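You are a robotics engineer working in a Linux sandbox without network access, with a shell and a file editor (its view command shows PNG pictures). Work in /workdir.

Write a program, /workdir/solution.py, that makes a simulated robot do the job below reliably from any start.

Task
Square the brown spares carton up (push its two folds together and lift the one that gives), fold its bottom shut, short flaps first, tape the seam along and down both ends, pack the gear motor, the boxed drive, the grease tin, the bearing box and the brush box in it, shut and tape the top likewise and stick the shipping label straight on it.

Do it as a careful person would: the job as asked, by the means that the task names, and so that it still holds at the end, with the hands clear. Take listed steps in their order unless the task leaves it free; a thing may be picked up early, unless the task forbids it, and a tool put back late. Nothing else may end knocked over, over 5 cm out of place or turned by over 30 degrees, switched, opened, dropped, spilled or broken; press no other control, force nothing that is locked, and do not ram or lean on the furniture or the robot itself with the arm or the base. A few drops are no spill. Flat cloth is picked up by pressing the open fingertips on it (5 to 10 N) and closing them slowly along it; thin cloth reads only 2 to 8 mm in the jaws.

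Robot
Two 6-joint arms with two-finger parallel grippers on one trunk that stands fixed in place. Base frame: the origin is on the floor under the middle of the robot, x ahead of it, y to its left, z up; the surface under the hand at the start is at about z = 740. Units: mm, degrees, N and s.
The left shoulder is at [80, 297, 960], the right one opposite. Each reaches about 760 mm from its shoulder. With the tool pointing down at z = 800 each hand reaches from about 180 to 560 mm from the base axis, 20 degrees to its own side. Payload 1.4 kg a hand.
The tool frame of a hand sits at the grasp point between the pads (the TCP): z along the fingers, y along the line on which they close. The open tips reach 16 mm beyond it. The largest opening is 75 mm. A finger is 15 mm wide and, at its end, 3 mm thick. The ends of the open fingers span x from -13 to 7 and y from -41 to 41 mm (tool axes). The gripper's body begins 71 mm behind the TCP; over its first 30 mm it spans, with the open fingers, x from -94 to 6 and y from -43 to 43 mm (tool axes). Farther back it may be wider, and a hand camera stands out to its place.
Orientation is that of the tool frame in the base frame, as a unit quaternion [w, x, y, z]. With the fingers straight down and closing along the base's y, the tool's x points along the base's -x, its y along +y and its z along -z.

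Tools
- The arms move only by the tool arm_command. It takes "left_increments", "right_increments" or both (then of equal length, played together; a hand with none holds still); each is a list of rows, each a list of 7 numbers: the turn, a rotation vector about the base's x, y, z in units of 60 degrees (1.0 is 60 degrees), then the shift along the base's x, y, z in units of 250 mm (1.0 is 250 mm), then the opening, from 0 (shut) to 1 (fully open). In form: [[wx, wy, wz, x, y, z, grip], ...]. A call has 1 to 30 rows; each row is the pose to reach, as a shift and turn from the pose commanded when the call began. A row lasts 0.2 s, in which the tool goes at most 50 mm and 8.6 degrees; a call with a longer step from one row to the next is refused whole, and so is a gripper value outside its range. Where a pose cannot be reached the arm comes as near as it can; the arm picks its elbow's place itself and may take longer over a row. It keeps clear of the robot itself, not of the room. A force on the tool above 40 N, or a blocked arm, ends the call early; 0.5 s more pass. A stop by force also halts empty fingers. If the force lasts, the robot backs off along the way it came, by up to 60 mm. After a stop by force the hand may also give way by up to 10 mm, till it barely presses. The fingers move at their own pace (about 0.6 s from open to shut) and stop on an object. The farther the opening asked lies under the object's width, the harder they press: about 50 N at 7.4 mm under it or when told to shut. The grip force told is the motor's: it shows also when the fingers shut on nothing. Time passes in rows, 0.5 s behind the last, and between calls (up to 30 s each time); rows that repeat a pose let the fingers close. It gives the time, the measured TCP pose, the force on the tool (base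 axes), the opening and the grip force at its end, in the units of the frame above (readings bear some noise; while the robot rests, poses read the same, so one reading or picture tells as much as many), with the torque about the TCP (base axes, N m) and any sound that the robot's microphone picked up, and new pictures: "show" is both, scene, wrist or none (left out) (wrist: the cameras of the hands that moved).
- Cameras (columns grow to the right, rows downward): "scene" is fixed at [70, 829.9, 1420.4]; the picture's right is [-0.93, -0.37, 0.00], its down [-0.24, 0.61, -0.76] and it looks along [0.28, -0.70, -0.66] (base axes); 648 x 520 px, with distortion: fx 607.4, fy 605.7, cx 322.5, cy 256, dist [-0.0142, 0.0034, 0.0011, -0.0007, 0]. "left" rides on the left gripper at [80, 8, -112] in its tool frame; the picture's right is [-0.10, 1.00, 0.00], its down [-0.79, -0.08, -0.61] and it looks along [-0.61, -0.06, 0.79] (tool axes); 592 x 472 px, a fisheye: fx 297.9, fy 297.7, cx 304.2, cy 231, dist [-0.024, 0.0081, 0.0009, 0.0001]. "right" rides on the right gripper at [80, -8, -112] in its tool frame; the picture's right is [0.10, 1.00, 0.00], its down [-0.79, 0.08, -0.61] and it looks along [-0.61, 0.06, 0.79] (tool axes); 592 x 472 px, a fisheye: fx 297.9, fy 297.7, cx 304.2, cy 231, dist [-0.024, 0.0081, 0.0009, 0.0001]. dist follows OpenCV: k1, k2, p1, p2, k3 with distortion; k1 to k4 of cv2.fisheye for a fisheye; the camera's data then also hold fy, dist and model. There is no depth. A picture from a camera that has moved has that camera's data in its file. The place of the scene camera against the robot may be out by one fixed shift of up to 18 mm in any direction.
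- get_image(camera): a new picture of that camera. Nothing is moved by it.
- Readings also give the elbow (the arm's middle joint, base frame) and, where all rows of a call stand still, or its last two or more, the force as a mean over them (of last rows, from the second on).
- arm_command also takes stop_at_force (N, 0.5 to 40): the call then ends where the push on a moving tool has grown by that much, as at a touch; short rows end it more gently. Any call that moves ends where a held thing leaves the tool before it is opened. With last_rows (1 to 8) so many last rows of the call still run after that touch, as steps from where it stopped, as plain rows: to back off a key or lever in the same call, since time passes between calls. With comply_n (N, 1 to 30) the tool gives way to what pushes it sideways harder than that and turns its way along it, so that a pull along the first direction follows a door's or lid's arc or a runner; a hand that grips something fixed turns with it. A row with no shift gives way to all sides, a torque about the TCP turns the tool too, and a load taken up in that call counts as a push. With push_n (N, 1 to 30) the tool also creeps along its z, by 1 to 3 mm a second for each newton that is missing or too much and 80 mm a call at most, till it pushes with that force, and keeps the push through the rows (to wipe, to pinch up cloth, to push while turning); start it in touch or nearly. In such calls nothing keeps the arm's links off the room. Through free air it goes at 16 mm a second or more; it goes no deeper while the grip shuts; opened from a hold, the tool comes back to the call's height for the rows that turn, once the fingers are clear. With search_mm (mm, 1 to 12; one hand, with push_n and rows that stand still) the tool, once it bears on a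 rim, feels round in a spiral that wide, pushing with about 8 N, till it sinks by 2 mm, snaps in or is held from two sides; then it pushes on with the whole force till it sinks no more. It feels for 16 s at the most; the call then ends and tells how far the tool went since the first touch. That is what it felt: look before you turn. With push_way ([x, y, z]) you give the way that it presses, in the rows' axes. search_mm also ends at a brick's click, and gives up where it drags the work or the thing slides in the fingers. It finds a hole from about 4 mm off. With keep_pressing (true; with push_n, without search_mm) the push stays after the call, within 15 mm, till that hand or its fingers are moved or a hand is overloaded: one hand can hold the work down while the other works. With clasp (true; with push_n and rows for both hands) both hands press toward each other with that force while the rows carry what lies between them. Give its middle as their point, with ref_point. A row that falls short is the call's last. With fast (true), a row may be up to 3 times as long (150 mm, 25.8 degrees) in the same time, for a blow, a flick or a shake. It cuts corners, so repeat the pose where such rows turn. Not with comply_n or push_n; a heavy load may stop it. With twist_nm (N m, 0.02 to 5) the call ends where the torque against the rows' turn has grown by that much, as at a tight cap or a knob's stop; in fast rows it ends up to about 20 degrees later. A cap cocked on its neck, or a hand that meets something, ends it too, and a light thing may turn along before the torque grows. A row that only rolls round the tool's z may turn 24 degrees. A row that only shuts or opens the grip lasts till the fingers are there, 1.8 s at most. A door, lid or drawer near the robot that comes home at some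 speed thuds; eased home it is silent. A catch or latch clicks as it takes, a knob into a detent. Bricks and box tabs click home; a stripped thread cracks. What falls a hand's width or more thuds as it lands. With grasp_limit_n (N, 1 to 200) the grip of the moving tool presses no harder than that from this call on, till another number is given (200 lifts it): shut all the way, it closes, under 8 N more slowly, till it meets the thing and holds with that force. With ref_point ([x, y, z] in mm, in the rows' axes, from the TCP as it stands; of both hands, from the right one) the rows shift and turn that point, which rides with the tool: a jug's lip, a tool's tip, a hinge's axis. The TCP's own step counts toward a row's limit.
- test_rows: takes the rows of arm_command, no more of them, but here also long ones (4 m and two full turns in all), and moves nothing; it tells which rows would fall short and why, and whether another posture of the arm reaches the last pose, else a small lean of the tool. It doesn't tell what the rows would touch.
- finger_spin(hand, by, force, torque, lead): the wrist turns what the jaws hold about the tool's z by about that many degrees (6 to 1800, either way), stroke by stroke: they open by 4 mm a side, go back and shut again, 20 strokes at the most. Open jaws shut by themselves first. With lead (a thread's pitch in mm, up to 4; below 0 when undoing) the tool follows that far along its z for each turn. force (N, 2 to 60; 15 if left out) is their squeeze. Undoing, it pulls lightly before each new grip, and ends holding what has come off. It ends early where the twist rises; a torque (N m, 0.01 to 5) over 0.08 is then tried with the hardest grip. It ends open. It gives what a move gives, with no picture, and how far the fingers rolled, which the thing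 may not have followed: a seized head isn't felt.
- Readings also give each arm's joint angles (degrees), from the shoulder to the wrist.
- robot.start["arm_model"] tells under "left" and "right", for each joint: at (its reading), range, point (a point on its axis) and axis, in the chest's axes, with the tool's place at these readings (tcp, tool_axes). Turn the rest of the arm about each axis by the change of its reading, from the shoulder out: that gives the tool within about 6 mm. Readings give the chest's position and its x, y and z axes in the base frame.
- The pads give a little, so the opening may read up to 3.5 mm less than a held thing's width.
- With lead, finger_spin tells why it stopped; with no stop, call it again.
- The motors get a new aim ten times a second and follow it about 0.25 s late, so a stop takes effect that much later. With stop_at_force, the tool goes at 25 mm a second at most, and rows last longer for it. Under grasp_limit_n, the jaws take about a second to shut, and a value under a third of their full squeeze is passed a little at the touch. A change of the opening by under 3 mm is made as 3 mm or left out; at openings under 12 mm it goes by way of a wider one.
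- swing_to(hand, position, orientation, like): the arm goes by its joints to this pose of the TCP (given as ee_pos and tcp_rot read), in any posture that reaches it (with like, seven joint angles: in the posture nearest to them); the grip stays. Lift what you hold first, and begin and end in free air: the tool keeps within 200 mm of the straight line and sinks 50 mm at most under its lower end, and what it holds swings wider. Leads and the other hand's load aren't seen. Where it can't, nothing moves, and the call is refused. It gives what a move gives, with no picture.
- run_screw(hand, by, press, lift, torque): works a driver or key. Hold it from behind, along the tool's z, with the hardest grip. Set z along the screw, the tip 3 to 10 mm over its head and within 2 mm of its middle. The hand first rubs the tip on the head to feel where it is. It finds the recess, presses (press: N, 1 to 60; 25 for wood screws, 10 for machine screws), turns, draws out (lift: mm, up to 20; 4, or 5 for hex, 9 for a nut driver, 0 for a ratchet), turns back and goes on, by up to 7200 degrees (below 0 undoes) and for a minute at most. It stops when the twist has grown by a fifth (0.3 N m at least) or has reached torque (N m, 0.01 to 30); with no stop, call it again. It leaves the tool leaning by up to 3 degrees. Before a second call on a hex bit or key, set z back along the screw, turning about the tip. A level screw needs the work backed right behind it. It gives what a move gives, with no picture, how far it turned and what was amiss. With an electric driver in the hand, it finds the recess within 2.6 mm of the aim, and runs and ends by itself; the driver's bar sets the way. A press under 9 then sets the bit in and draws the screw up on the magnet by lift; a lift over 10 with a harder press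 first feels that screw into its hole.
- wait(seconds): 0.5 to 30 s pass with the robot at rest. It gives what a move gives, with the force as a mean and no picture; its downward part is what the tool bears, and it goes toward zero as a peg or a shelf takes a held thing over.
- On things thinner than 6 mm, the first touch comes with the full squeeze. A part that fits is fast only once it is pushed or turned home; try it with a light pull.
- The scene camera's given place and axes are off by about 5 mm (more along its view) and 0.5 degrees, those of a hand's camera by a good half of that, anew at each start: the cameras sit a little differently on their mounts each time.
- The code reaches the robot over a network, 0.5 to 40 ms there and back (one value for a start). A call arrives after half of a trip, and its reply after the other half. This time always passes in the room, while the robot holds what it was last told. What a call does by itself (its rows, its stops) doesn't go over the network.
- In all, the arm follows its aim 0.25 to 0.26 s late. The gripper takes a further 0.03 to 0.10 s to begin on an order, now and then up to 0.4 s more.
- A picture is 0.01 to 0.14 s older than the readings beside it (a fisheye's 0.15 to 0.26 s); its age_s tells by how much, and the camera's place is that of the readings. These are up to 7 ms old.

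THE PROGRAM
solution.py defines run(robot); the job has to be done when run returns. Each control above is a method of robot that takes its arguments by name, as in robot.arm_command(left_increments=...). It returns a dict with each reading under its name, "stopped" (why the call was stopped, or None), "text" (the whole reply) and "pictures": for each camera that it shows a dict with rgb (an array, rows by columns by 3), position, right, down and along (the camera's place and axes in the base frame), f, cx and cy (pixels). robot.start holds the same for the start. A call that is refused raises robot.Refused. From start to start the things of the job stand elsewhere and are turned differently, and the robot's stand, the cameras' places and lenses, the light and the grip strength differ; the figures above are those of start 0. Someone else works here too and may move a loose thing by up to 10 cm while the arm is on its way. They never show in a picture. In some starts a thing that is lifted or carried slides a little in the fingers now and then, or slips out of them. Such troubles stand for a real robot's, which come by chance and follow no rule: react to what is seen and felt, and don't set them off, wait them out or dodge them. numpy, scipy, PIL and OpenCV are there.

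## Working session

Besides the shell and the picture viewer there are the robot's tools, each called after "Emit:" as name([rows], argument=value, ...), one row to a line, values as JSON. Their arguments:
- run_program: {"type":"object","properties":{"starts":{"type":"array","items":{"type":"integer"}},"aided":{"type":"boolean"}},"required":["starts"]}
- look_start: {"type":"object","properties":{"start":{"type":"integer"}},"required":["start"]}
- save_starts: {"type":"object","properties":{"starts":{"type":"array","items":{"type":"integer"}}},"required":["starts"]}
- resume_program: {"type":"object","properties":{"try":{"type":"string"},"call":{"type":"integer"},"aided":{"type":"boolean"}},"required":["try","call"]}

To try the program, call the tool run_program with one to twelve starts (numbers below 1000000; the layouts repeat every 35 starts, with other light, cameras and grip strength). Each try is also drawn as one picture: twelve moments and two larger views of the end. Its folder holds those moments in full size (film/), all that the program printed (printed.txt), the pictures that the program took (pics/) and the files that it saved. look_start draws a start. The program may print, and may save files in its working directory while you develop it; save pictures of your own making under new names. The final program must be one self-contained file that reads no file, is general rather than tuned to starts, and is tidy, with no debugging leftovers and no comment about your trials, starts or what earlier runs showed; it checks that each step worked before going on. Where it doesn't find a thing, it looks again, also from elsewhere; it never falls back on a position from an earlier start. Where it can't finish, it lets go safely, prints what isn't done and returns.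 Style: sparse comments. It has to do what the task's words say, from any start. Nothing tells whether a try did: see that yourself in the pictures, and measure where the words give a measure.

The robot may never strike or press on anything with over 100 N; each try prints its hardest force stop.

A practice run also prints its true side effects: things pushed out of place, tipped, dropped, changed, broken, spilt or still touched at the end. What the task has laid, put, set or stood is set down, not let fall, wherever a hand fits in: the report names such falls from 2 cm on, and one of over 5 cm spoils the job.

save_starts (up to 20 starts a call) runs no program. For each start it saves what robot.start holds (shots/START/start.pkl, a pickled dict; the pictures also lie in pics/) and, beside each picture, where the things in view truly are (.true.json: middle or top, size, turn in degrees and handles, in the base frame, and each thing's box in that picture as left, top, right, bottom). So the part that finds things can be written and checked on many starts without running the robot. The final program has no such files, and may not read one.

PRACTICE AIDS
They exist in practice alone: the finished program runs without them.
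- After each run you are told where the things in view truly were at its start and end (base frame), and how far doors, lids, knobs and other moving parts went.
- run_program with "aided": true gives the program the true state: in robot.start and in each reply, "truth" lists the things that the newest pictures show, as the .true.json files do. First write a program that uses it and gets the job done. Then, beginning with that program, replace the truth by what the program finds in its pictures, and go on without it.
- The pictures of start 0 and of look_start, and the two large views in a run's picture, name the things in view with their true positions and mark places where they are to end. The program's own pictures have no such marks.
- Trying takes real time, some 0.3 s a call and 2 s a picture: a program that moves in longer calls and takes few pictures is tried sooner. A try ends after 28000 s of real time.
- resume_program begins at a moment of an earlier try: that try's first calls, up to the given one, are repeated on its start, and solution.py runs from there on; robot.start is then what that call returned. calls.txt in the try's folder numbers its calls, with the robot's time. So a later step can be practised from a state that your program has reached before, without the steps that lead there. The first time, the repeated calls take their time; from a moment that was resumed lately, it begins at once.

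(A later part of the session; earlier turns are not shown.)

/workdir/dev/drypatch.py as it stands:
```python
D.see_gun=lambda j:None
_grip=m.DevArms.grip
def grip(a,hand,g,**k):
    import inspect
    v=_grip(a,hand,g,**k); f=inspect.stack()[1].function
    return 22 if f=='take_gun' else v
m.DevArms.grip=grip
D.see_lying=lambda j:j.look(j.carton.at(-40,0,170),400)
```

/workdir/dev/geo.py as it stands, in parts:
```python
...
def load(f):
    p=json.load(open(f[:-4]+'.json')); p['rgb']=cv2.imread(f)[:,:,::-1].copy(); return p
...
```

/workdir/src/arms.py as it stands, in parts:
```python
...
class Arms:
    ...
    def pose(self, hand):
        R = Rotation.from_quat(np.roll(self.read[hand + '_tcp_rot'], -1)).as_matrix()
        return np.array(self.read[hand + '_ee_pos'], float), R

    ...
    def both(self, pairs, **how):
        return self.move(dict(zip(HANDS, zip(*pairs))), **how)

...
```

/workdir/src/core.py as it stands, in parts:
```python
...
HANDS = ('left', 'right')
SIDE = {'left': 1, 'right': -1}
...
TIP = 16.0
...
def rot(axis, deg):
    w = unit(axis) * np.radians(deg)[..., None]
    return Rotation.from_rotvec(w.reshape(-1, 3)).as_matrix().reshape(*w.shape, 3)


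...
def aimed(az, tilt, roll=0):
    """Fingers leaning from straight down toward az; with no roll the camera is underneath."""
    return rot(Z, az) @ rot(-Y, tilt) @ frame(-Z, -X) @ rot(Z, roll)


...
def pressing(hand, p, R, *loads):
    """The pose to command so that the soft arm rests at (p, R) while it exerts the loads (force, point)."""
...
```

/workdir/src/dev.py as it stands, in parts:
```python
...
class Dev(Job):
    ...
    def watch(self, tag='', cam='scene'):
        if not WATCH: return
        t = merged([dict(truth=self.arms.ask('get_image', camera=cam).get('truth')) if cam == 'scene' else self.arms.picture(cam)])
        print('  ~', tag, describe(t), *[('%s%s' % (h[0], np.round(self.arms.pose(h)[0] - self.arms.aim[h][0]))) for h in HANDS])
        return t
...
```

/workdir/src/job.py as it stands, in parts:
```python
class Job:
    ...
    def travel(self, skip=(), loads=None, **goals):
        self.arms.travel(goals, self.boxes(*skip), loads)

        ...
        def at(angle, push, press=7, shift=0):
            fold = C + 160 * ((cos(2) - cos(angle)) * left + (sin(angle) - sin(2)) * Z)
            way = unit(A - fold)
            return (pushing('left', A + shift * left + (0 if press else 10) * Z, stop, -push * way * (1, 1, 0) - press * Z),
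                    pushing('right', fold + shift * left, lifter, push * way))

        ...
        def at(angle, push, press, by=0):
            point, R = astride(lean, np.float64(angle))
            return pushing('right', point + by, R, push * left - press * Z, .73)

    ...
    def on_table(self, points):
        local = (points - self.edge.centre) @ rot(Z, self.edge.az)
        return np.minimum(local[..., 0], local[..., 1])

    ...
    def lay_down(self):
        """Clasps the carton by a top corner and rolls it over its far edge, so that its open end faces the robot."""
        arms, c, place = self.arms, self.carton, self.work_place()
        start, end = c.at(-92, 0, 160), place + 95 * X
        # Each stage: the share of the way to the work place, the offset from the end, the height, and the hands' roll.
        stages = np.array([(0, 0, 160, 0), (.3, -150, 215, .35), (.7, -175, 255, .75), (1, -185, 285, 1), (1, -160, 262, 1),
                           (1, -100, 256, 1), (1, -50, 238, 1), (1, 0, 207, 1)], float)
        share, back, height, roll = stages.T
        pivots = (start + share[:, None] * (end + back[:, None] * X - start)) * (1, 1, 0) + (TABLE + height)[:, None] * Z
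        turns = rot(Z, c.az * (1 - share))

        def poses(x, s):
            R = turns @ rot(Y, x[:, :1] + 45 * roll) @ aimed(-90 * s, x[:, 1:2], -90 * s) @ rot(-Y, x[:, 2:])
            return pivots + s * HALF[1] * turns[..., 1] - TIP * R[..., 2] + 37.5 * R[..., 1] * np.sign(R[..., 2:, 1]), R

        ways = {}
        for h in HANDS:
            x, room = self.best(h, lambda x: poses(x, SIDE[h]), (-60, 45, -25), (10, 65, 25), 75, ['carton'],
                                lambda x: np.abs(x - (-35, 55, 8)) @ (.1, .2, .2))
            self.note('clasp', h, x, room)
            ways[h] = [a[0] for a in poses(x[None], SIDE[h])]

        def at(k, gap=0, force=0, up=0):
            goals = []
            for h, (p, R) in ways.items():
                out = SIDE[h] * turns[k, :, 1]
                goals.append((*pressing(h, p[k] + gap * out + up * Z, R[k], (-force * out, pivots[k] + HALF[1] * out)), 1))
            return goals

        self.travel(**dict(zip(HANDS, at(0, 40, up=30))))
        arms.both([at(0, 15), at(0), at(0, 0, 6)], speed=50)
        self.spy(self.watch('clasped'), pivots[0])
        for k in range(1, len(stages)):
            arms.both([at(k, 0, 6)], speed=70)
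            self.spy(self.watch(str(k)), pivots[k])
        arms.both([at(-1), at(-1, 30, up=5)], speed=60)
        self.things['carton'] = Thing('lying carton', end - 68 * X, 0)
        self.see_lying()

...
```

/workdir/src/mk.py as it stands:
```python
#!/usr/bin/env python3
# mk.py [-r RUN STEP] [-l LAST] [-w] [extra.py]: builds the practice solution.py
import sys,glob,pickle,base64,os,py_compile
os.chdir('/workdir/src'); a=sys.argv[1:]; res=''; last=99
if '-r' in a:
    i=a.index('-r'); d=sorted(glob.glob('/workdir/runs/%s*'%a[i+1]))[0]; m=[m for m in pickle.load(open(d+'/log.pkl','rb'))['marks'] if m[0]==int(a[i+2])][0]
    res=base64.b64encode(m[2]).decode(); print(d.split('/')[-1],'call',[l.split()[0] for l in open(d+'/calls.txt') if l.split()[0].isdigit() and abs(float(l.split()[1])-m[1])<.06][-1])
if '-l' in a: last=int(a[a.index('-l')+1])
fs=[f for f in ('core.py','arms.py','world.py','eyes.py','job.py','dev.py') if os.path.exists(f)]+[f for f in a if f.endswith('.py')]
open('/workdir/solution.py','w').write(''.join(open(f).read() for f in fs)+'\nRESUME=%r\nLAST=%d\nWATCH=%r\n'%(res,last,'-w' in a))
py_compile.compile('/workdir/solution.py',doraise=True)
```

Emit:
resume_program(try="061_start5", call=130, aided=true)

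```text
start 5: the program ran to its end; ended at 260 s after 22 calls; force stops 0; side effects: none; picture: runs/063_start5/film.png
truly, at the start (base frame, mm): brown spares carton middle [385.0, 80.0, 742.0], turned -90.0 degrees; gear motor middle [311.0, -405.0, 760.0], turned -94.0 degrees; brown spares carton inside top [340.0, 80.0, 823.0], turned -90.0 degrees; boxed drive middle [587.0, 87.0, 756.0], turned -173.0 degrees; grease tin middle [374.0, -472.0, 760.0], turned 178.0 degrees; bearing box middle [252.0, 440.0, 754.0], turned -60.0 degrees; brush box middle [502.0, 400.0, 751.0], turned -91.0 degrees; shipping label middle [505.0, 295.0, 815.0], turned -90.0 degrees; label feeder middle [531.0, 295.0, 777.0], turned -90.0 degrees; brown spares carton left wall middle [385.0, 115.0, 748.0], turned to 2.0 degrees (shut 90.0, open 0.0); red tape gun middle [409.0, -296.0, 769.0], turned 10.0 degrees; brown spares carton left bottom flap middle [298.0, 115.0, 748.0], turned to 0.0 degrees (shut 90.0, open 0.0); brown spares carton left top flap middle [472.0, 115.0, 748.0], turned to 0.0 degrees (shut 90.0, open 0.0); brown spares carton front bottom flap middle [294.0, 80.0, 742.0], turned to 0.0 degrees (shut 90.0, open 0.0); brown spares carton front top flap middle [476.0, 80.0, 742.0], turned to 0.0 degrees (shut 90.0, open 0.0); brown spares carton right bottom flap middle [298.0, -115.0, 745.0], turned to -0.0 degrees (shut 90.0, open 0.0)
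truly, at the end (base frame, mm): brown spares carton middle [311.0, -56.0, 859.0], turned -103.0 degrees; gear motor middle [311.0, -405.0, 760.0], turned -94.0 degrees; boxed drive middle [587.0, 87.0, 756.0], turned -173.0 degrees; grease tin middle [374.0, -472.0, 760.0], turned 178.0 degrees; bearing box middle [252.0, 440.0, 754.0], turned -60.0 degrees; brush box middle [502.0, 400.0, 751.0], turned -91.0 degrees; shipping label middle [505.0, 295.0, 815.0], turned -90.0 degrees; brown spares carton left top flap middle [245.0, 45.0, 975.0], turned to 0.1 degrees (shut 90.0, open 0.0); brown spares carton left wall middle [330.0, 25.0, 975.0], turned to 90.7 degrees (shut 90.0, open 0.0); brown spares carton left bottom flap middle [376.0, 15.0, 935.0], turned to 90.0 degrees (shut 90.0, open 0.0); brown spares carton back top flap middle [260.0, 124.0, 859.0], turned to 0.1 degrees (shut 90.0, open 0.0); brown spares carton back wall middle [349.0, 103.0, 859.0], turned to 89.3 degrees (shut 90.0, open 0.0); brown spares carton back bottom flap middle [388.0, 52.0, 859.0], turned to 90.3 degrees (shut 90.0, open 0.0); brown spares carton front bottom flap middle [370.0, -28.0, 858.0], turned to 90.3 degrees (shut 90.0, open 0.0); brown spares carton front top flap middle [223.0, -34.0, 858.0], turned to 1.3 degrees (shut 90.0, open 0.0); brown spares carton right top flap middle [245.0, 42.0, 743.0], turned to 1.2 degrees (shut 90.0, open 0.0)
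truly, parts that move: brown spares carton left wall turns from 90 (shut) to 0 (open) degrees: 2 at the start, 2 to 90.7 on the way, 90.7 at the end; brown spares carton left bottom flap turns from 90 (shut) to 0 (open) degrees: 0 at the start, 0 to 90 on the way, 90 at the end; brown spares carton left top flap turns from 90 (shut) to 0 (open) degrees: 0 at the start, 0 to 0.1 on the way, 0.1 at the end; brown spares carton front bottom flap turns from 90 (shut) to 0 (open) degrees: 0 at the start, 0 to 90.3 on the way, 90.3 at the end; brown spares carton front top flap turns from 90 (shut) to 0 (open) degrees: 0 at the start, 0 to 1.3 on the way, 1.3 at the end; brown spares carton right bottom flap turns from 90 (shut) to 0 (open) degrees: -0 at the start, -0 to 90 on the way, 90 at the end; brown spares carton back bottom flap turns from 90 (shut) to 0 (open) degrees: 90.3 at the start, 90.3 to 90.3 on the way, 90.3 at the end; brown spares carton back wall turns from 90 (shut) to 0 (open) degrees: 89.4 at the start, 89.3 to 89.4 on the way, 89.3 at the end
[9] lay the carton down t=237
  clasp left [-35.  55.   8.] 20.1
  clasp right [-35.   51.1   7.9] 15.0
  ~ clasped c[382.  -0. 871.] az-20 tip0 lean-0 w[90.6] bb=90 fb=90 lb=90 l[13.  8. -7.] r[ -1. -18. -27.]
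      [25. 75.  1.] [-93. -29.  82.] [-30. -74.   5.] [-94. -33. -76.]
  ~ 1 c[380.   0. 899.] az-15 tip17 lean-0 w[90.6] bb=90 fb=90 lb=90 l[ 9.  8. -8.] r[ -5. -14. -24.]
      [17. 77.  2.] [-93. -32.  82.] [-23. -78.   1.] [-92. -31. -78.]
  ~ 2 c[352.   2. 914.] az-6 tip40 lean-1 w[90.6] bb=90 fb=90 lb=90 l[ 4.  9. -8.] r[ -3.  -9. -15.]
      [ 7. 80.  3.] [-94. -32.  83.] [-12. -79.  -0.] [-92. -27. -78.]
  ~ 3 c[347.  18. 864.] az-10 tip98 lean-0 w[90.7] bb=90 fb=90 lb=90 rb=90 l[-0.  2. -6.] r[-1. -2. -1.]
      [-3. 75.  4.] [-156.   85.   45.] [ -2. -71.   9.] [-163.   59.  -99.]
  ~ 4 c[330.  24. 859.] az-13 tip90 lean-0 w[90.7] bb=90 fb=90 lb=90 rb=90 l[-3.  1. -1.] r[-2.  1. -2.]
      [-6. 72.  9.] [-153.   27.   42.] [ -4. -68.   9.] [-152.   -7.  -94.]
  ~ 5 c[330.  24. 859.] az-13 tip90 lean-0 w[90.7] bb=90 fb=90 lb=90 rb=90 l[-1.  0. -1.] r[ 0. -0. -1.]
      [-6. 68.  9.] [-147.  -33.   52.] [ -4. -66.  10.] [-147.  -66.  -78.]
  ~ 6 c[330.  24. 859.] az-13 tip90 lean-0 w[90.7] bb=90 fb=90 lb=90 rb=90 l[-1. -1.  0.] r[-1. -1.  1.]
      [-7. 65. 10.] [-130.  -81.   60.] [ -6. -64.  11.] [-130. -111.  -65.]
  ~ 7 c[330.  24. 859.] az-13 tip90 lean-0 w[90.7] bb=90 fb=90 lb=90 rb=90 l[-2.  0. -1.] r[-2.  1. -1.]
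      [-9. 62. 10.] [ -99. -129.   69.] [ -8. -60.  10.] [ -98. -157.  -50.]
  lying c[330.  24. 859.] az-13 tip90 lean-0 w[90.7] bb=90 fb=90 lb=90 rb=90 guess [412.  -0.] 0
```

```bash
cd /workdir; ls runs/063_start5/pics/*scene.png; cat runs/063_start5/calls.txt | tail -24 | cut -c1-150; python - <<'E'
import cv2,glob,numpy as np
fs=sorted(glob.glob('/workdir/runs/063_start5/pics/*scene.png'))[-8:-4]
ims=[cv2.resize(cv2.imread(f)[40:400,120:520],None,fx=1.6,fy=1.6,interpolation=cv2.INTER_CUBIC) for f in fs]
cv2.imwrite('/tmp/m.png',np.vstack([np.hstack(ims[:2]),np.hstack(ims[2:])]))
E
```

```text
runs/063_start5/pics/164_scene.png
runs/063_start5/pics/166_scene.png
runs/063_start5/pics/168_scene.png
runs/063_start5/pics/170_scene.png
runs/063_start5/pics/172_scene.png
runs/063_start5/pics/174_scene.png
runs/063_start5/pics/176_scene.png
runs/063_start5/pics/178_scene.png
129 236.6 s get_image
130 236.6 s get_image
131 239.3 s arm_command
132 243.9 s arm_command
133 246.4 s arm_command
134 246.4 s get_image
135 247.9 s arm_command
136 247.9 s get_image
137 249.3 s arm_command
138 249.3 s get_image
139 250.4 s arm_command
140 250.4 s get_image
141 251.8 s arm_command
142 251.8 s get_image
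143 253.3 s arm_command
144 253.3 s get_image
145 254.6 s arm_command
146 254.6 s get_image
147 256.2 s arm_command
148 256.2 s get_image
149 257.9 s arm_command
150 259.7 s arm_command
151 259.7 s get_image
152 259.7 s get_image
```

View /tmp/m.png

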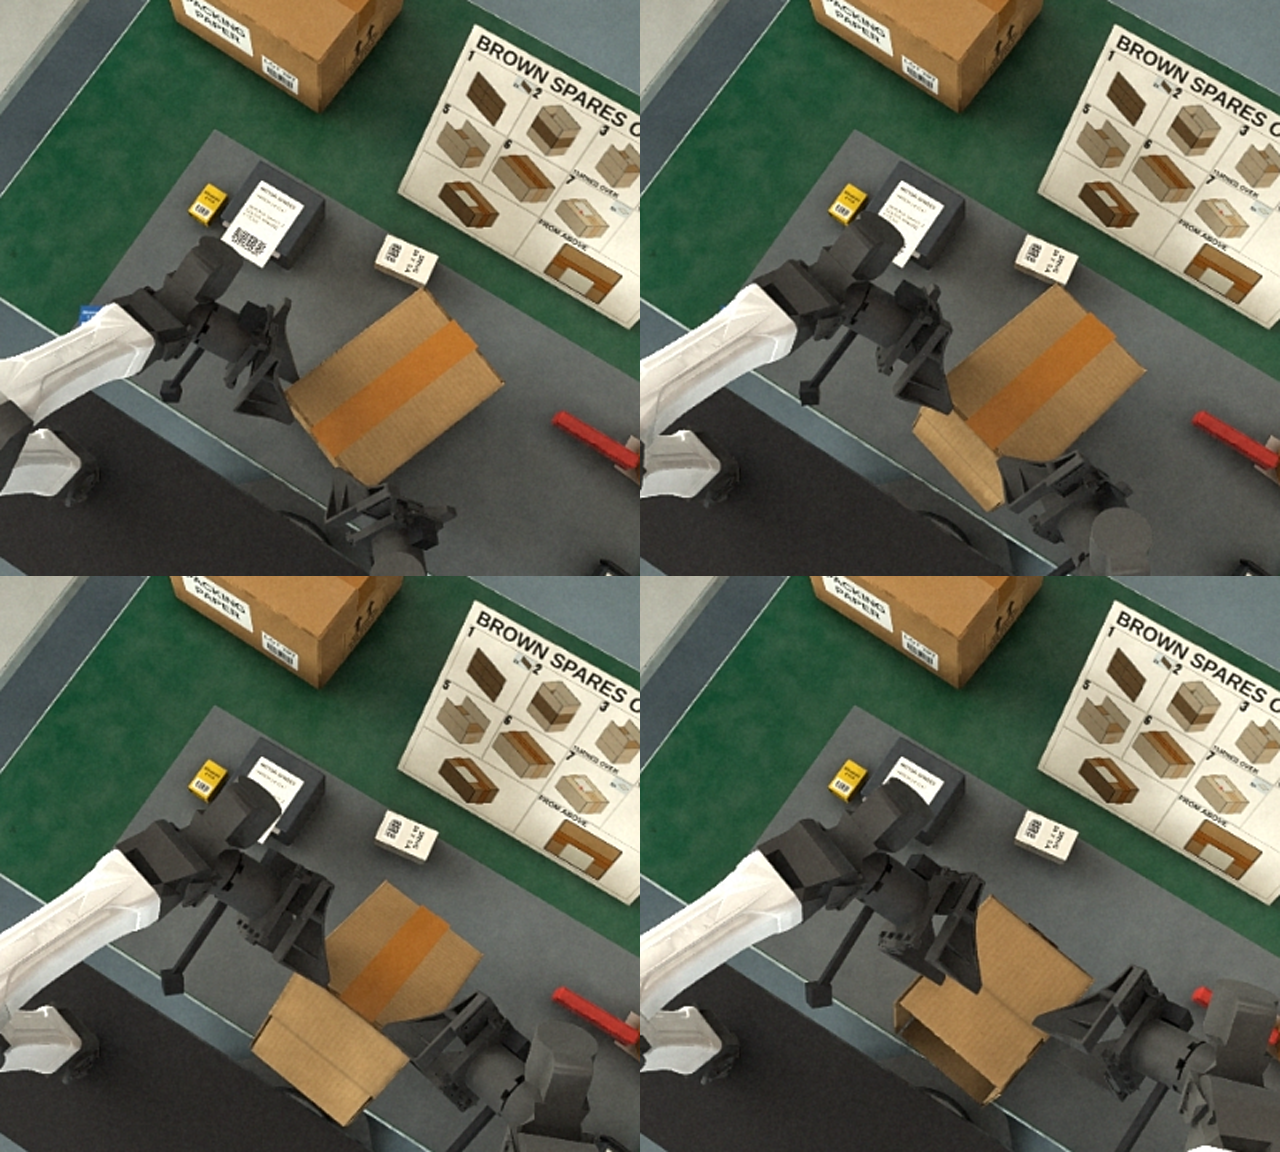

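```bash
cd /workdir/src; cat > /tmp/x.py <<'E'

def exp(self):
    arms, c = self.arms, self.carton
    def goal(h, lean, yaw, gap, force, up, roll=-20):
        s = SIDE[h]; T = rot(Z, c.az); out = s * T[:, 1]
        R = T @ rot(Y, roll) @ aimed(-90 * s, lean, -90 * s) @ rot(-Y, yaw)
        pt = c.at(0, s * 83.5, 158 + up)
        return (*pressing(h, pt + gap * out - TIP * R[:, 2] + 37.5 * R[:, 1] * np.sign(R[2, 1]), R, (-force * out, pt)), 1)
    def z():
        return np.array([(lambda p, R: (p + TIP * R[:, 2] - 37.5 * R[:, 1] * np.sign(R[2, 1]) - c.centre) @ rot(Z, c.az))(*arms.pose(h)) for h in HANDS])
    self.travel(**{h: goal(h, 55, 8, 40, 0, 30) for h in HANDS})
    for lean, yaw in ((55, 8), (55, 0), (55, -8), (35, 0), (70, 0), (80, 0)):
        try:
            arms.both([[goal(h, lean, yaw, *a) for h in HANDS] for a in ((20, 0, 5), (0, 0, 0), (0, 7, 0))], speed=60, turn=25)
            a = z()
            arms.both([[goal(h, lean, yaw, 0, 7, -25) for h in HANDS]], speed=30)
            b = z()
            arms.both([[goal(h, lean, yaw, *a) for h in HANDS] for a in ((10, 0, -15), (10, 0, 0), (0, 0, 0), (0, 7, 0), (0, 7, 20))], speed=40)
            print(lean, yaw, a[:, 1], 'down', (b - a)[:, 2], 'up', (z() - a)[:, 2], arms.read['left_contact_force'], arms.read['right_contact_force']); self.watch()
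            arms.both([[goal(h, lean, yaw, *a) for h in HANDS] for a in ((0, 7, -2), (0, 0, 0), (20, 0, 5))], speed=60)
        except Failed as e:
            print(lean, yaw, e)
Dev.lay_down = exp
E
./mk.py -w -r 061 9 /tmp/x.py
```

```text
061_start5 call 130
```

Emit:
resume_program(try="061_start5", call=130, aided=true)

```text
start 5: the program ran to its end; ended at 303 s after 32 calls; force stops 0; side effects: so carton back bottom is still touched; picture: runs/064_start5/film.png
truly, at the start (base frame, mm): brown spares carton middle [385.0, 80.0, 742.0], turned -90.0 degrees; gear motor middle [311.0, -405.0, 760.0], turned -94.0 degrees; brown spares carton inside top [340.0, 80.0, 823.0], turned -90.0 degrees; boxed drive middle [587.0, 87.0, 756.0], turned -173.0 degrees; grease tin middle [374.0, -472.0, 760.0], turned 178.0 degrees; bearing box middle [252.0, 440.0, 754.0], turned -60.0 degrees; brush box middle [502.0, 400.0, 751.0], turned -91.0 degrees; shipping label middle [505.0, 295.0, 815.0], turned -90.0 degrees; label feeder middle [531.0, 295.0, 777.0], turned -90.0 degrees; brown spares carton left wall middle [385.0, 115.0, 748.0], turned to 2.0 degrees (shut 90.0, open 0.0); red tape gun middle [409.0, -296.0, 769.0], turned 10.0 degrees; brown spares carton left bottom flap middle [298.0, 115.0, 748.0], turned to 0.0 degrees (shut 90.0, open 0.0); brown spares carton left top flap middle [472.0, 115.0, 748.0], turned to 0.0 degrees (shut 90.0, open 0.0); brown spares carton front bottom flap middle [294.0, 80.0, 742.0], turned to 0.0 degrees (shut 90.0, open 0.0); brown spares carton front top flap middle [476.0, 80.0, 742.0], turned to 0.0 degrees (shut 90.0, open 0.0); brown spares carton right bottom flap middle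 [298.0, -115.0, 745.0], turned to -0.0 degrees (shut 90.0, open 0.0)
truly, at the end (base frame, mm): brown spares carton middle [373.0, -58.0, 872.0], turned -24.0 degrees; gear motor middle [311.0, -405.0, 760.0], turned -94.0 degrees; brown spares carton inside top [406.0, 16.0, 916.0], turned -24.0 degrees; boxed drive middle [587.0, 87.0, 756.0], turned -173.0 degrees; grease tin middle [374.0, -472.0, 760.0], turned 178.0 degrees; bearing box middle [252.0, 440.0, 754.0], turned -60.0 degrees; shipping label middle [505.0, 295.0, 815.0], turned -90.0 degrees; brown spares carton back wall middle [438.0, 92.0, 871.0], turned to 89.4 degrees (shut 90.0, open 0.0); brown spares carton back bottom flap middle [421.0, 55.0, 922.0], turned to 90.2 degrees (shut 90.0, open 0.0); brown spares carton front bottom flap middle [389.0, -21.0, 922.0], turned to 90.2 degrees (shut 90.0, open 0.0); brown spares carton right bottom flap middle [475.0, -15.0, 919.0], turned to 89.9 degrees (shut 90.0, open 0.0); brown spares carton back top flap middle [438.0, 91.0, 780.0], turned to 1.0 degrees (shut 90.0, open 0.0); brown spares carton left bottom flap middle [336.0, 49.0, 919.0], turned to 89.9 degrees (shut 90.0, open 0.0); brown spares carton right wall middle [512.0, -31.0, 872.0], turned to 90.6 degrees (shut 90.0, open 0.0); brown spares carton left wall middle [299.0, 65.0, 872.0], turned to 90.6 degrees (shut 90.0, open 0.0); brown spares carton front top flap middle [372.0, -59.0, 781.0], turned to -0.1 degrees (shut 90.0, open 0.0)
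truly, parts that move: brown spares carton left wall turns from 90 (shut) to 0 (open) degrees: 2 at the start, 2 to 90.6 on the way, 90.6 at the end; brown spares carton left bottom flap turns from 90 (shut) to 0 (open) degrees: 0 at the start, 0 to 90 on the way, 89.9 at the end; brown spares carton left top flap turns from 90 (shut) to 0 (open) degrees: 0 at the start, 0 to 0 on the way, 0 at the end; brown spares carton front bottom flap turns from 90 (shut) to 0 (open) degrees: 0 at the start, 0 to 90.3 on the way, 90.2 at the end; brown spares carton front top flap turns from 90 (shut) to 0 (open) degrees: 0 at the start, -1.2 to 1.3 on the way, -0.1 at the end; brown spares carton right bottom flap turns from 90 (shut) to 0 (open) degrees: -0 at the start, -0 to 90 on the way, 89.9 at the end; brown spares carton back bottom flap turns from 90 (shut) to 0 (open) degrees: 90.3 at the start, 90.2 to 90.3 on the way, 90.2 at the end; brown spares carton back wall turns from 90 (shut) to 0 (open) degrees: 89.4 at the start, 89.4 to 89.4 on the way, 89.4 at the end
[9] lay the carton down t=237
55 8 [ 77.8 -80.1] down [-19.6 -20.7] up [18.2 14.6] [1.1, 4.9, -1.2] [-2.0, -5.9, -1.6]
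  ~  c[380.  -1. 885.] az-20 tip8 lean0 w[90.6] bb=90 fb=90 lb=90 rb=90 l[ 13.  14. -13.] r[ -5. -15. -29.]
55 0 [ 77.1 -79.4] down [-20.9 -22.7] up [15.3 14.7] [2.7, 5.4, -0.6] [-1.2, -5.9, -1.7]
  ~  c[384.  -3. 871.] az-20 tip0 lean-0 w[90.6] bb=90 fb=90 lb=90 rb=90 l[ 12.  14. -15.] r[ -6. -13. -25.]
55 -8 [ 77.6 -80. ] down [-21.4 -22. ] up [13.9 17.8] [1.0, 3.0, -1.2] [-1.4, -4.1, -1.3]
  ~  c[384.  -2. 871.] az-20 tip0 lean0 w[90.6] bb=90 fb=90 lb=90 rb=90 l[ 10.  18. -17.] r[ -6. -14. -21.]
35 0 [ 76.9 -77.7] down [-12.2 -11.6] up [15.8 15.2] [0.7, 6.2, -1.5] [-1.8, -4.7, -1.6]
  ~  c[384.  -1. 887.] az-20 tip1 lean1 w[90.6] bb=90 fb=90 lb=89 rb=89 l[ 14.  21. -15.] r[-12. -25. -31.]
70 0 [ 76.6 -80.7] down [-21.1 -22.2] up [17.5 19.1] [1.3, 4.5, -0.5] [-1.9, -5.1, -0.8]
  ~  c[384.  -2. 871.] az-20 tip0 lean0 w[90.6] bb=90 fb=90 lb=89 rb=89 l[  8.  12. -13.] r[ -2.  -6. -14.]
80 0 [ 91.6 -76.7] down [ -7.5 -16.3] up [15.4 20.7] [-0.1, -0.2, -0.4] [-1.0, 0.3, -0.6]
  ~  c[396.   9. 871.] az-22 tip0 lean0 w[90.6] bb=90 fb=90 lb=89 rb=89 l[-0. -0. -3.] r[-1. -1. -2.]
```

```bash
cd /workdir/src; python - <<'E'
s=open('job.py').read()
s=s.replace("""        start, end = c.at(-92, 0, 160), place + 95 * X
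""","""        start, end = c.at(-96, 0, 162), place + max(100, 245 - self.on_table(place)) * X
""")
s=s.replace("""        stages = np.array([(0, 0, 160, 0), (.3, -150, 215, .35), (.7, -175, 255, .75), (1, -185, 285, 1), (1, -160, 262, 1),
                           (1, -100, 256, 1), (1, -50, 238, 1), (1, 0, 207, 1)], float)""",
"""        stages = np.array([(0, 0, 162, 0), (.3, -170, 215, .35), (.7, -190, 255, .75), (1, -200, 285, 1), (1, -170, 264, 1),
                           (1, -110, 258, 1), (1, -55, 240, 1), (1, 0, 210, 1)], float)""")
s=s.replace("(-60, 45, -25), (10, 65, 25)","(-60, 30, -10), (10, 34, 15)").replace("(-35, 55, 8)","(-40, 32, 4)")
s=s.replace("at(0, 0, 6)","at(0, 0, 8)").replace("at(k, 0, 6)","at(k, 0, 8)").replace("end - 68 * X","end - 70 * X")
open('job.py','w').write(s)
E
./mk.py; cd ../dev; python dry.py 5 0 9 22 2>&1 | grep -v '^\[\|opened\|fork\|folded\|held\|stand\|turn\|park'; cd ../src; ./mk.py -w -r 061 9
```

```text
== start 5
  clasp left [-49.4  32.    4. ] 15.1
  clasp right [-49.4  32.    4. ] 15.0
  sim 239 s, cpu 8 s
== start 0
  clasp left [-49.4  32.    4. ] 15.1
  clasp right [-49.4  32.    4. ] 15.0
  sim 243 s, cpu 9 s
== start 9
MISSING ['label feeder']
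  clasp left [-60.  34.  15.] 8.9
  clasp right [-60.  34.  15.] 8.6
  sim 251 s, cpu 8 s
== start 22
MISSING ['label feeder']
  clasp left [-60.  34.  15.] 8.9
  clasp right [-60.  34.  15.] 8.6
  sim 256 s, cpu 8 s
061_start5 call 130
```

Emit:
resume_program(try="061_start5", call=130, aided=true)

```text
start 5: the program ran to its end; ended at 261 s after 22 calls; force stops 0; side effects: none; picture: runs/065_start5/film.png
truly, at the start (base frame, mm): brown spares carton middle [385.0, 80.0, 742.0], turned -90.0 degrees; gear motor middle [311.0, -405.0, 760.0], turned -94.0 degrees; brown spares carton inside top [340.0, 80.0, 823.0], turned -90.0 degrees; boxed drive middle [587.0, 87.0, 756.0], turned -173.0 degrees; grease tin middle [374.0, -472.0, 760.0], turned 178.0 degrees; bearing box middle [252.0, 440.0, 754.0], turned -60.0 degrees; brush box middle [502.0, 400.0, 751.0], turned -91.0 degrees; shipping label middle [505.0, 295.0, 815.0], turned -90.0 degrees; label feeder middle [531.0, 295.0, 777.0], turned -90.0 degrees; brown spares carton left wall middle [385.0, 115.0, 748.0], turned to 2.0 degrees (shut 90.0, open 0.0); red tape gun middle [409.0, -296.0, 769.0], turned 10.0 degrees; brown spares carton left bottom flap middle [298.0, 115.0, 748.0], turned to 0.0 degrees (shut 90.0, open 0.0); brown spares carton left top flap middle [472.0, 115.0, 748.0], turned to 0.0 degrees (shut 90.0, open 0.0); brown spares carton front bottom flap middle [294.0, 80.0, 742.0], turned to 0.0 degrees (shut 90.0, open 0.0); brown spares carton front top flap middle [476.0, 80.0, 742.0], turned to 0.0 degrees (shut 90.0, open 0.0); brown spares carton right bottom flap middle [298.0, -115.0, 745.0], turned to -0.0 degrees (shut 90.0, open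 0.0)
truly, at the end (base frame, mm): brown spares carton middle [444.0, -85.0, 859.0], turned -89.0 degrees; gear motor middle [311.0, -405.0, 760.0], turned -94.0 degrees; boxed drive middle [587.0, 87.0, 756.0], turned -173.0 degrees; grease tin middle [374.0, -472.0, 760.0], turned 178.0 degrees; bearing box middle [252.0, 440.0, 754.0], turned -60.0 degrees; brush box middle [502.0, 400.0, 751.0], turned -91.0 degrees; shipping label middle [505.0, 295.0, 815.0], turned -90.0 degrees; brown spares carton left top flap middle [355.0, -3.0, 975.0], turned to 0.0 degrees (shut 90.0, open 0.0); brown spares carton left wall middle [443.0, -2.0, 975.0], turned to 90.6 degrees (shut 90.0, open 0.0); brown spares carton front top flap middle [352.0, -85.0, 859.0], turned to 0.8 degrees (shut 90.0, open 0.0); brown spares carton back top flap middle [351.0, 78.0, 859.0], turned to 0.0 degrees (shut 90.0, open 0.0); brown spares carton left bottom flap middle [490.0, -1.0, 935.0], turned to 90.0 degrees (shut 90.0, open 0.0); brown spares carton back wall middle [442.0, 79.0, 859.0], turned to 89.4 degrees (shut 90.0, open 0.0); brown spares carton front bottom flap middle [494.0, -44.0, 858.0], turned to 90.2 degrees (shut 90.0, open 0.0); brown spares carton back bottom flap middle [493.0, 39.0, 859.0], turned to 90.3 degrees (shut 90.0, open 0.0); brown spares carton right top flap middle [355.0, -5.0, 742.0], turned to 0.8 degrees (shut 90.0, open 0.0)
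truly, parts that move: brown spares carton left wall turns from 90 (shut) to 0 (open) degrees: 2 at the start, 2 to 90.6 on the way, 90.6 at the end; brown spares carton left bottom flap turns from 90 (shut) to 0 (open) degrees: 0 at the start, 0 to 90 on the way, 90 at the end; brown spares carton left top flap turns from 90 (shut) to 0 (open) degrees: 0 at the start, 0 to 0 on the way, 0 at the end; brown spares carton front bottom flap turns from 90 (shut) to 0 (open) degrees: 0 at the start, 0 to 90.3 on the way, 90.2 at the end; brown spares carton front top flap turns from 90 (shut) to 0 (open) degrees: 0 at the start, 0 to 1.3 on the way, 0.8 at the end; brown spares carton right bottom flap turns from 90 (shut) to 0 (open) degrees: -0 at the start, -0 to 90 on the way, 90 at the end; brown spares carton back bottom flap turns from 90 (shut) to 0 (open) degrees: 90.3 at the start, 90.3 to 90.3 on the way, 90.3 at the end; brown spares carton back wall turns from 90 (shut) to 0 (open) degrees: 89.4 at the start, 89.4 to 89.4 on the way, 89.4 at the end
[9] lay the carton down t=237
  clasp left [-49.4  32.    4. ] 15.1
  clasp right [-49.4  32.    4. ] 15.0
  ~ clasped c[383.  -1. 871.] az-20 tip0 lean-0 w[90.6] bb=90 fb=90 lb=90 l[20. 17. -8.] r[  0. -36. -30.]
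      [27. 73.  2.] [-96. -33.  80.] [-30. -72.   4.] [-99. -35. -75.]
  ~ 1 c[379.   1. 897.] az-14 tip15 lean1 w[90.6] bb=90 fb=90 lb=90 l[ 11.  20. -15.] r[ -6. -34. -39.]
      [16. 75.  1.] [-97. -34.  81.] [-22. -75.  -1.] [-97. -34. -74.]
  ~ 2 c[352.   0. 913.] az-7 tip36 lean-0 w[90.6] bb=90 fb=90 lb=90 l[  4.  24. -16.] r[ -8. -27. -28.]
      [ 8. 78.  2.] [-98. -34.  81.] [-11. -77.  -1.] [-95. -31. -75.]
  ~ 3 c[285.  -4. 920.] az-1 tip72 lean-2 w[90.6] bb=90 fb=90 lb=90 l[ -1.  25. -18.] r[ -5. -24. -19.]
      [ 2. 80.  0.] [-102.  -35.   82.] [ -2. -78.  -0.] [-98. -31. -77.]
  ~ 4 c[312.  -4. 899.] az-0 tip72 lean-1 w[90.6] bb=90 fb=90 lb=90 l[ -2.  25. -18.] r[ -5. -24. -20.]
      [-1. 79.  1.] [-101.  -35.   81.] [ -4. -79.  -2.] [-97. -31. -77.]
  ~ 5 c[374.  -5. 894.] az0 tip72 lean-2 w[90.6] bb=90 fb=90 lb=90 l[  2.  27. -18.] r[  1. -26. -18.]
      [ 0. 79. -0.] [-101.  -34.   81.] [ -2. -79.  -0.] [-97. -30. -77.]
  ~ 6 c[412.  -4. 877.] az0 tip81 lean-1 w[90.6] bb=90 fb=90 lb=90 l[  4.  29. -16.] r[  2. -30. -17.]
      [-0. 78.  1.] [-102.  -33.   80.] [ -3. -79.   0.] [-98. -30. -77.]
  ~ 7 c[445.  -3. 862.] az-0 tip94 lean-0 w[90.6] bb=90 fb=90 lb=90 rb=90 l[ 7. 32. -5.] r[  3. -34.  -7.]
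      [ 0. 77. 11.] [-102.  -33.   80.] [ -4. -79.  10.] [-100.  -29.  -76.]
  lying c[443.  -3. 859.] az1 tip90 lean-0 w[90.6] bb=90 fb=90 lb=90 rb=90 guess [415.  -0.] 0
```

```bash
cd /workdir; cat dev/s10.py; python - <<'E'
import json,glob
for n in range(35):
    o={}
    for f in glob.glob('/workdir/shots/%d/pics/*.true.json'%n):
        for t in json.load(open(f))['things']: o[t['name']]=t
    print(n,' '.join('%s(%d,%d,%d)'%(k.replace('brown spares ','').replace('red ','')[:4]+k.split()[-1][:1],*o[k]['centre'][:2],o[k]['yaw']) for k in ('brown spares carton','red tape gun','gear motor','grease tin','boxed drive','bearing box','brush box','shipping label') if k in o))
E
```

```text
import sys,time; sys.path.insert(0,'/workdir/src')
from core import *
def walls(c, az, top=925):
    u, v = heading(az), heading(az+90)
    return [block(c + s*116.7*u, az, (3.5,167,top-744)) for s in (1,-1)] + [block(c + s*81.7*v, az, (237,3.5,top-740)) for s in (1,-1)]
def plan(hand, c, az, at, flip, z=785, op=58, show=False):
    u, v = heading(az), heading(az+90); W = walls(c, az); P = c + at[0]*u + at[1]*v + z*Z
    t = np.array([0,.2,.4,.6,.8,1])[:,None]
    balls = np.vstack([hand_balls(op), [(x,y,22,10) for x in (-20,20) for y in (-15,15)]])
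    def poses(x):
        a = x[:,None,:3] + t**1.5*x[:,None,3:6]
        R = rot(Z, az + flip + a[...,2]) @ rot(X, a[...,1]) @ rot(Y, a[...,0]) @ frame(-Z, X)
        return P + t*(200*Z + x[:,None,6:7]*u + x[:,None,7:8]*v), R
    def score(x):
        p, R = poses(x); return ease(hand, p, R, balls, W).min(1) - .03*np.abs(x[:,:3]).sum(1)
    x, s = search(score, [-35,-14,-25,-30,-35,-30,-50,-40], [10,14,25,30,35,30,50,40], rounds=9)
    p, R = poses(x[None]); q, room = joints_for(hand, p, R)
    return '%3d(r%d %d,%d,%d)' % (ease(hand, p, R, balls, W).min(), room.min(), *x[:3])
if __name__ == '__main__':
  for cx, cy, az in ((360,0,90),(440,0,90),(440,80,90),(420,80,60),(460,80,60),(400,0,0)):
    for flip in (0,180):
        print(cx, cy, az, flip, end=': ')
        for lane in (28,-28):
            print(' '.join(plan('left', vec(cx,cy,0), az, (uu*(1 if flip==0 else -1), lane), flip) for uu in (0,30,55)), end=' | ')
        print()
0 cartc(306,88,-78) tapeg(453,-222,10) gearm(311,-376,22) great(425,-377,178) boxed(294,433,-154) bearb(464,373,94) brusb(532,153,51) shipl(555,337,-98)
1 cartc(391,66,-86) tapeg(509,-275,25) gearm(335,-458,-75) great(477,-464,87) boxed(310,331,-178) bearb(414,459,63) brusb(475,320,-141) shipl(614,288,-102)
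2 cartc(523,211,-109) tapeg(604,-129,4) gearm(473,-277,7) great(566,-283,164) boxed(522,407,80) bearb(577,588,179) brusb(393,453,-47) shipl(642,466,-107)
3 tapeg(509,-196,10) gearm(365,-367,75) great(607,-336,38) boxed(359,504,76) bearb(502,378,21) brusb(404,419,16) shipl(605,395,-90)
4 cartc(485,80,-90) tapeg(509,-296,10) gearm(432,-445,63) great(615,-428,2) boxed(483,433,19) bearb(488,323,118) brusb(681,168,-39) shipl(605,295,-90)
5 cartc(385,80,-90) tapeg(409,-296,10) gearm(311,-405,-94) great(374,-472,178) boxed(587,87,-173) bearb(252,440,-60) brusb(502,400,-91) shipl(505,295,-90)
6 tapeg(409,-296,10) gearm(311,-405,-94) great(509,-427,-96) boxed(362,272,123) bearb(326,384,-171) brusb(443,428,85) shipl(505,295,-90)
7 cartc(321,17,-93) tapeg(465,-347,2) gearm(269,-492,179) great(568,-505,53) boxed(405,271,-11) bearb(302,240,55) brusb(352,368,55) shipl(529,239,-79)
8 cartc(488,54,-67) tapeg(579,-295,9) gearm(438,-447,-79) great(668,-451,-133) boxed(416,347,94) bearb(459,238,-150) brusb(562,355,91) shipl(675,303,-69)
9 cartc(535,180,-90) tapeg(559,-196,10) gearm(477,-348,-40) great(641,-350,135) boxed(480,353,50) bearb(518,530,-102) brusb(398,492,-9) shipl(655,395,-90)
10 cartc(485,130,-90) tapeg(509,-246,10) gearm(547,-428,8) great(415,-430,8) boxed(455,317,-110) bearb(344,483,-127) brusb(437,407,62) shipl(605,345,-90)
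11 cartc(453,119,-77) tapeg(482,-255,3) gearm(336,-418,79) great(464,-408,76) boxed(350,323,-147) bearb(624,452,-142) brusb(486,303,138) shipl(610,277,-81)
12 tapeg(509,-296,10) gearm(627,-464,-111) great(448,-432,-71) boxed(474,256,-61) bearb(381,302,-34) brusb(472,411,165) shipl(615,346,-89)
13 cartc(435,30,-90) tapeg(459,-346,10) gearm(345,-478,-80) great(563,-484,57) boxed(335,216,-87) bearb(395,381,145) brusb(440,295,152) shipl(555,245,-90)
14 cartc(496,77,-76) gearm(456,-458,71) great(556,-458,124) boxed(471,452,-70) bearb(394,270,76) brusb(450,348,-126) shipl(665,236,-76)
15 cartc(407,61,-74) tapeg(469,-275,20) gearm(325,-432,97) great(549,-444,41) boxed(335,272,136) bearb(424,396,-97) brusb(462,249,-53) shipl(617,294,-104)
16 cartc(435,130,-90) gearm(392,-408,-58) great(510,-429,-61) boxed(354,391,95) bearb(428,328,93) brusb(653,195,-176) shipl(555,345,-90)
17 cartc(385,130,-90) tapeg(409,-246,10) gearm(291,-410,-160) great(505,-374,90) boxed(247,332,-85) bearb(337,423,-114) brusb(382,298,50) shipl(505,345,-90)
18 cartc(481,161,-79) gearm(503,-325,-117) great(700,-330,-8) boxed(421,431,-117) bearb(578,506,84) brusb(410,330,-99) shipl(675,399,-120)
19 cartc(424,161,-58) gearm(350,-342,-167) great(567,-318,1) boxed(331,400,-97) bearb(313,481,170) brusb(438,381,-83) shipl(624,399,-67)
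20 cartc(435,80,-90) gearm(335,-447,-76) great(577,-440,135) boxed(480,402,-178) bearb(293,429,-146) brusb(391,398,-76) shipl(555,295,-90)
21 cartc(435,130,-90) tapeg(459,-246,10) gearm(304,-435,-26) great(412,-387,21) boxed(390,434,72) bearb(291,469,177) brusb(305,401,-180) shipl(555,345,-90)
22 cartc(535,230,-90) tapeg(559,-146,10) gearm(487,-280,-73) great(630,-320,54) boxed(466,597,-87) bearb(389,377,67) brusb(576,435,-7) shipl(655,445,-90)
23 cartc(487,29,-83) tapeg(595,-312,10) gearm(445,-523,-39) great(613,-500,-171) boxed(498,221,78) bearb(410,301,46) brusb(579,310,-175) shipl(679,258,-120)
24 cartc(471,66,-77) gearm(411,-506,72) great(680,-482,7) boxed(477,282,35) bearb(386,318,-28) brusb(661,385,134) shipl(742,197,-70)
25 cartc(364,26,-88) tapeg(391,-319,11) gearm(300,-485,-133) great(470,-502,-81) boxed(384,309,-97) bearb(348,196,-38) brusb(258,231,-135) shipl(524,290,-94)
26 cartc(535,230,-90) tapeg(559,-146,10) gearm(472,-304,21) great(624,-316,-110) boxed(536,426,103) bearb(391,428,0) brusb(463,574,5) shipl(655,445,-90)
27 tapeg(483,-181,2) gearm(299,-298,-94) great(481,-295,94) boxed(268,367,-82) bearb(418,417,-94) brusb(322,447,178) shipl(509,432,-89)
28 gearm(421,-401,102) great(608,-392,-59) boxed(406,328,150) bearb(440,490,55) brusb(526,435,34) shipl(655,345,-90)
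29 cartc(466,157,-75) gearm(368,-357,124) great(606,-351,78) boxed(481,469,130) bearb(404,352,-82) brusb(352,473,-19) shipl(610,322,-79)
30 gearm(371,-494,81) great(549,-508,45) boxed(366,186,-91) bearb(426,277,90) brusb(367,367,-102) shipl(605,245,-90)
31 cartc(503,111,-115) tapeg(571,-181,12) gearm(359,-311,-174) great(563,-363,-63) boxed(617,448,78) bearb(531,370,18) brusb(470,479,-139) shipl(667,321,-83)
32 cartc(435,80,-90) tapeg(459,-296,10) gearm(316,-451,-117) great(477,-477,160) boxed(319,286,107) bearb(383,430,29) brusb(633,106,-129) shipl(555,295,-90)
33 cartc(513,-16,-105) tapeg(616,-340,12) gearm(513,-511,74) great(665,-492,-134) boxed(564,284,-159) bearb(472,215,128) brusb(449,301,34) shipl(665,259,-88)
34 cartc(535,180,-90) tapeg(559,-196,10) gearm(421,-355,143) great(645,-342,39) boxed(409,507,177) bearb(560,350,101) brusb(389,387,-148) shipl(655,395,-90)
```

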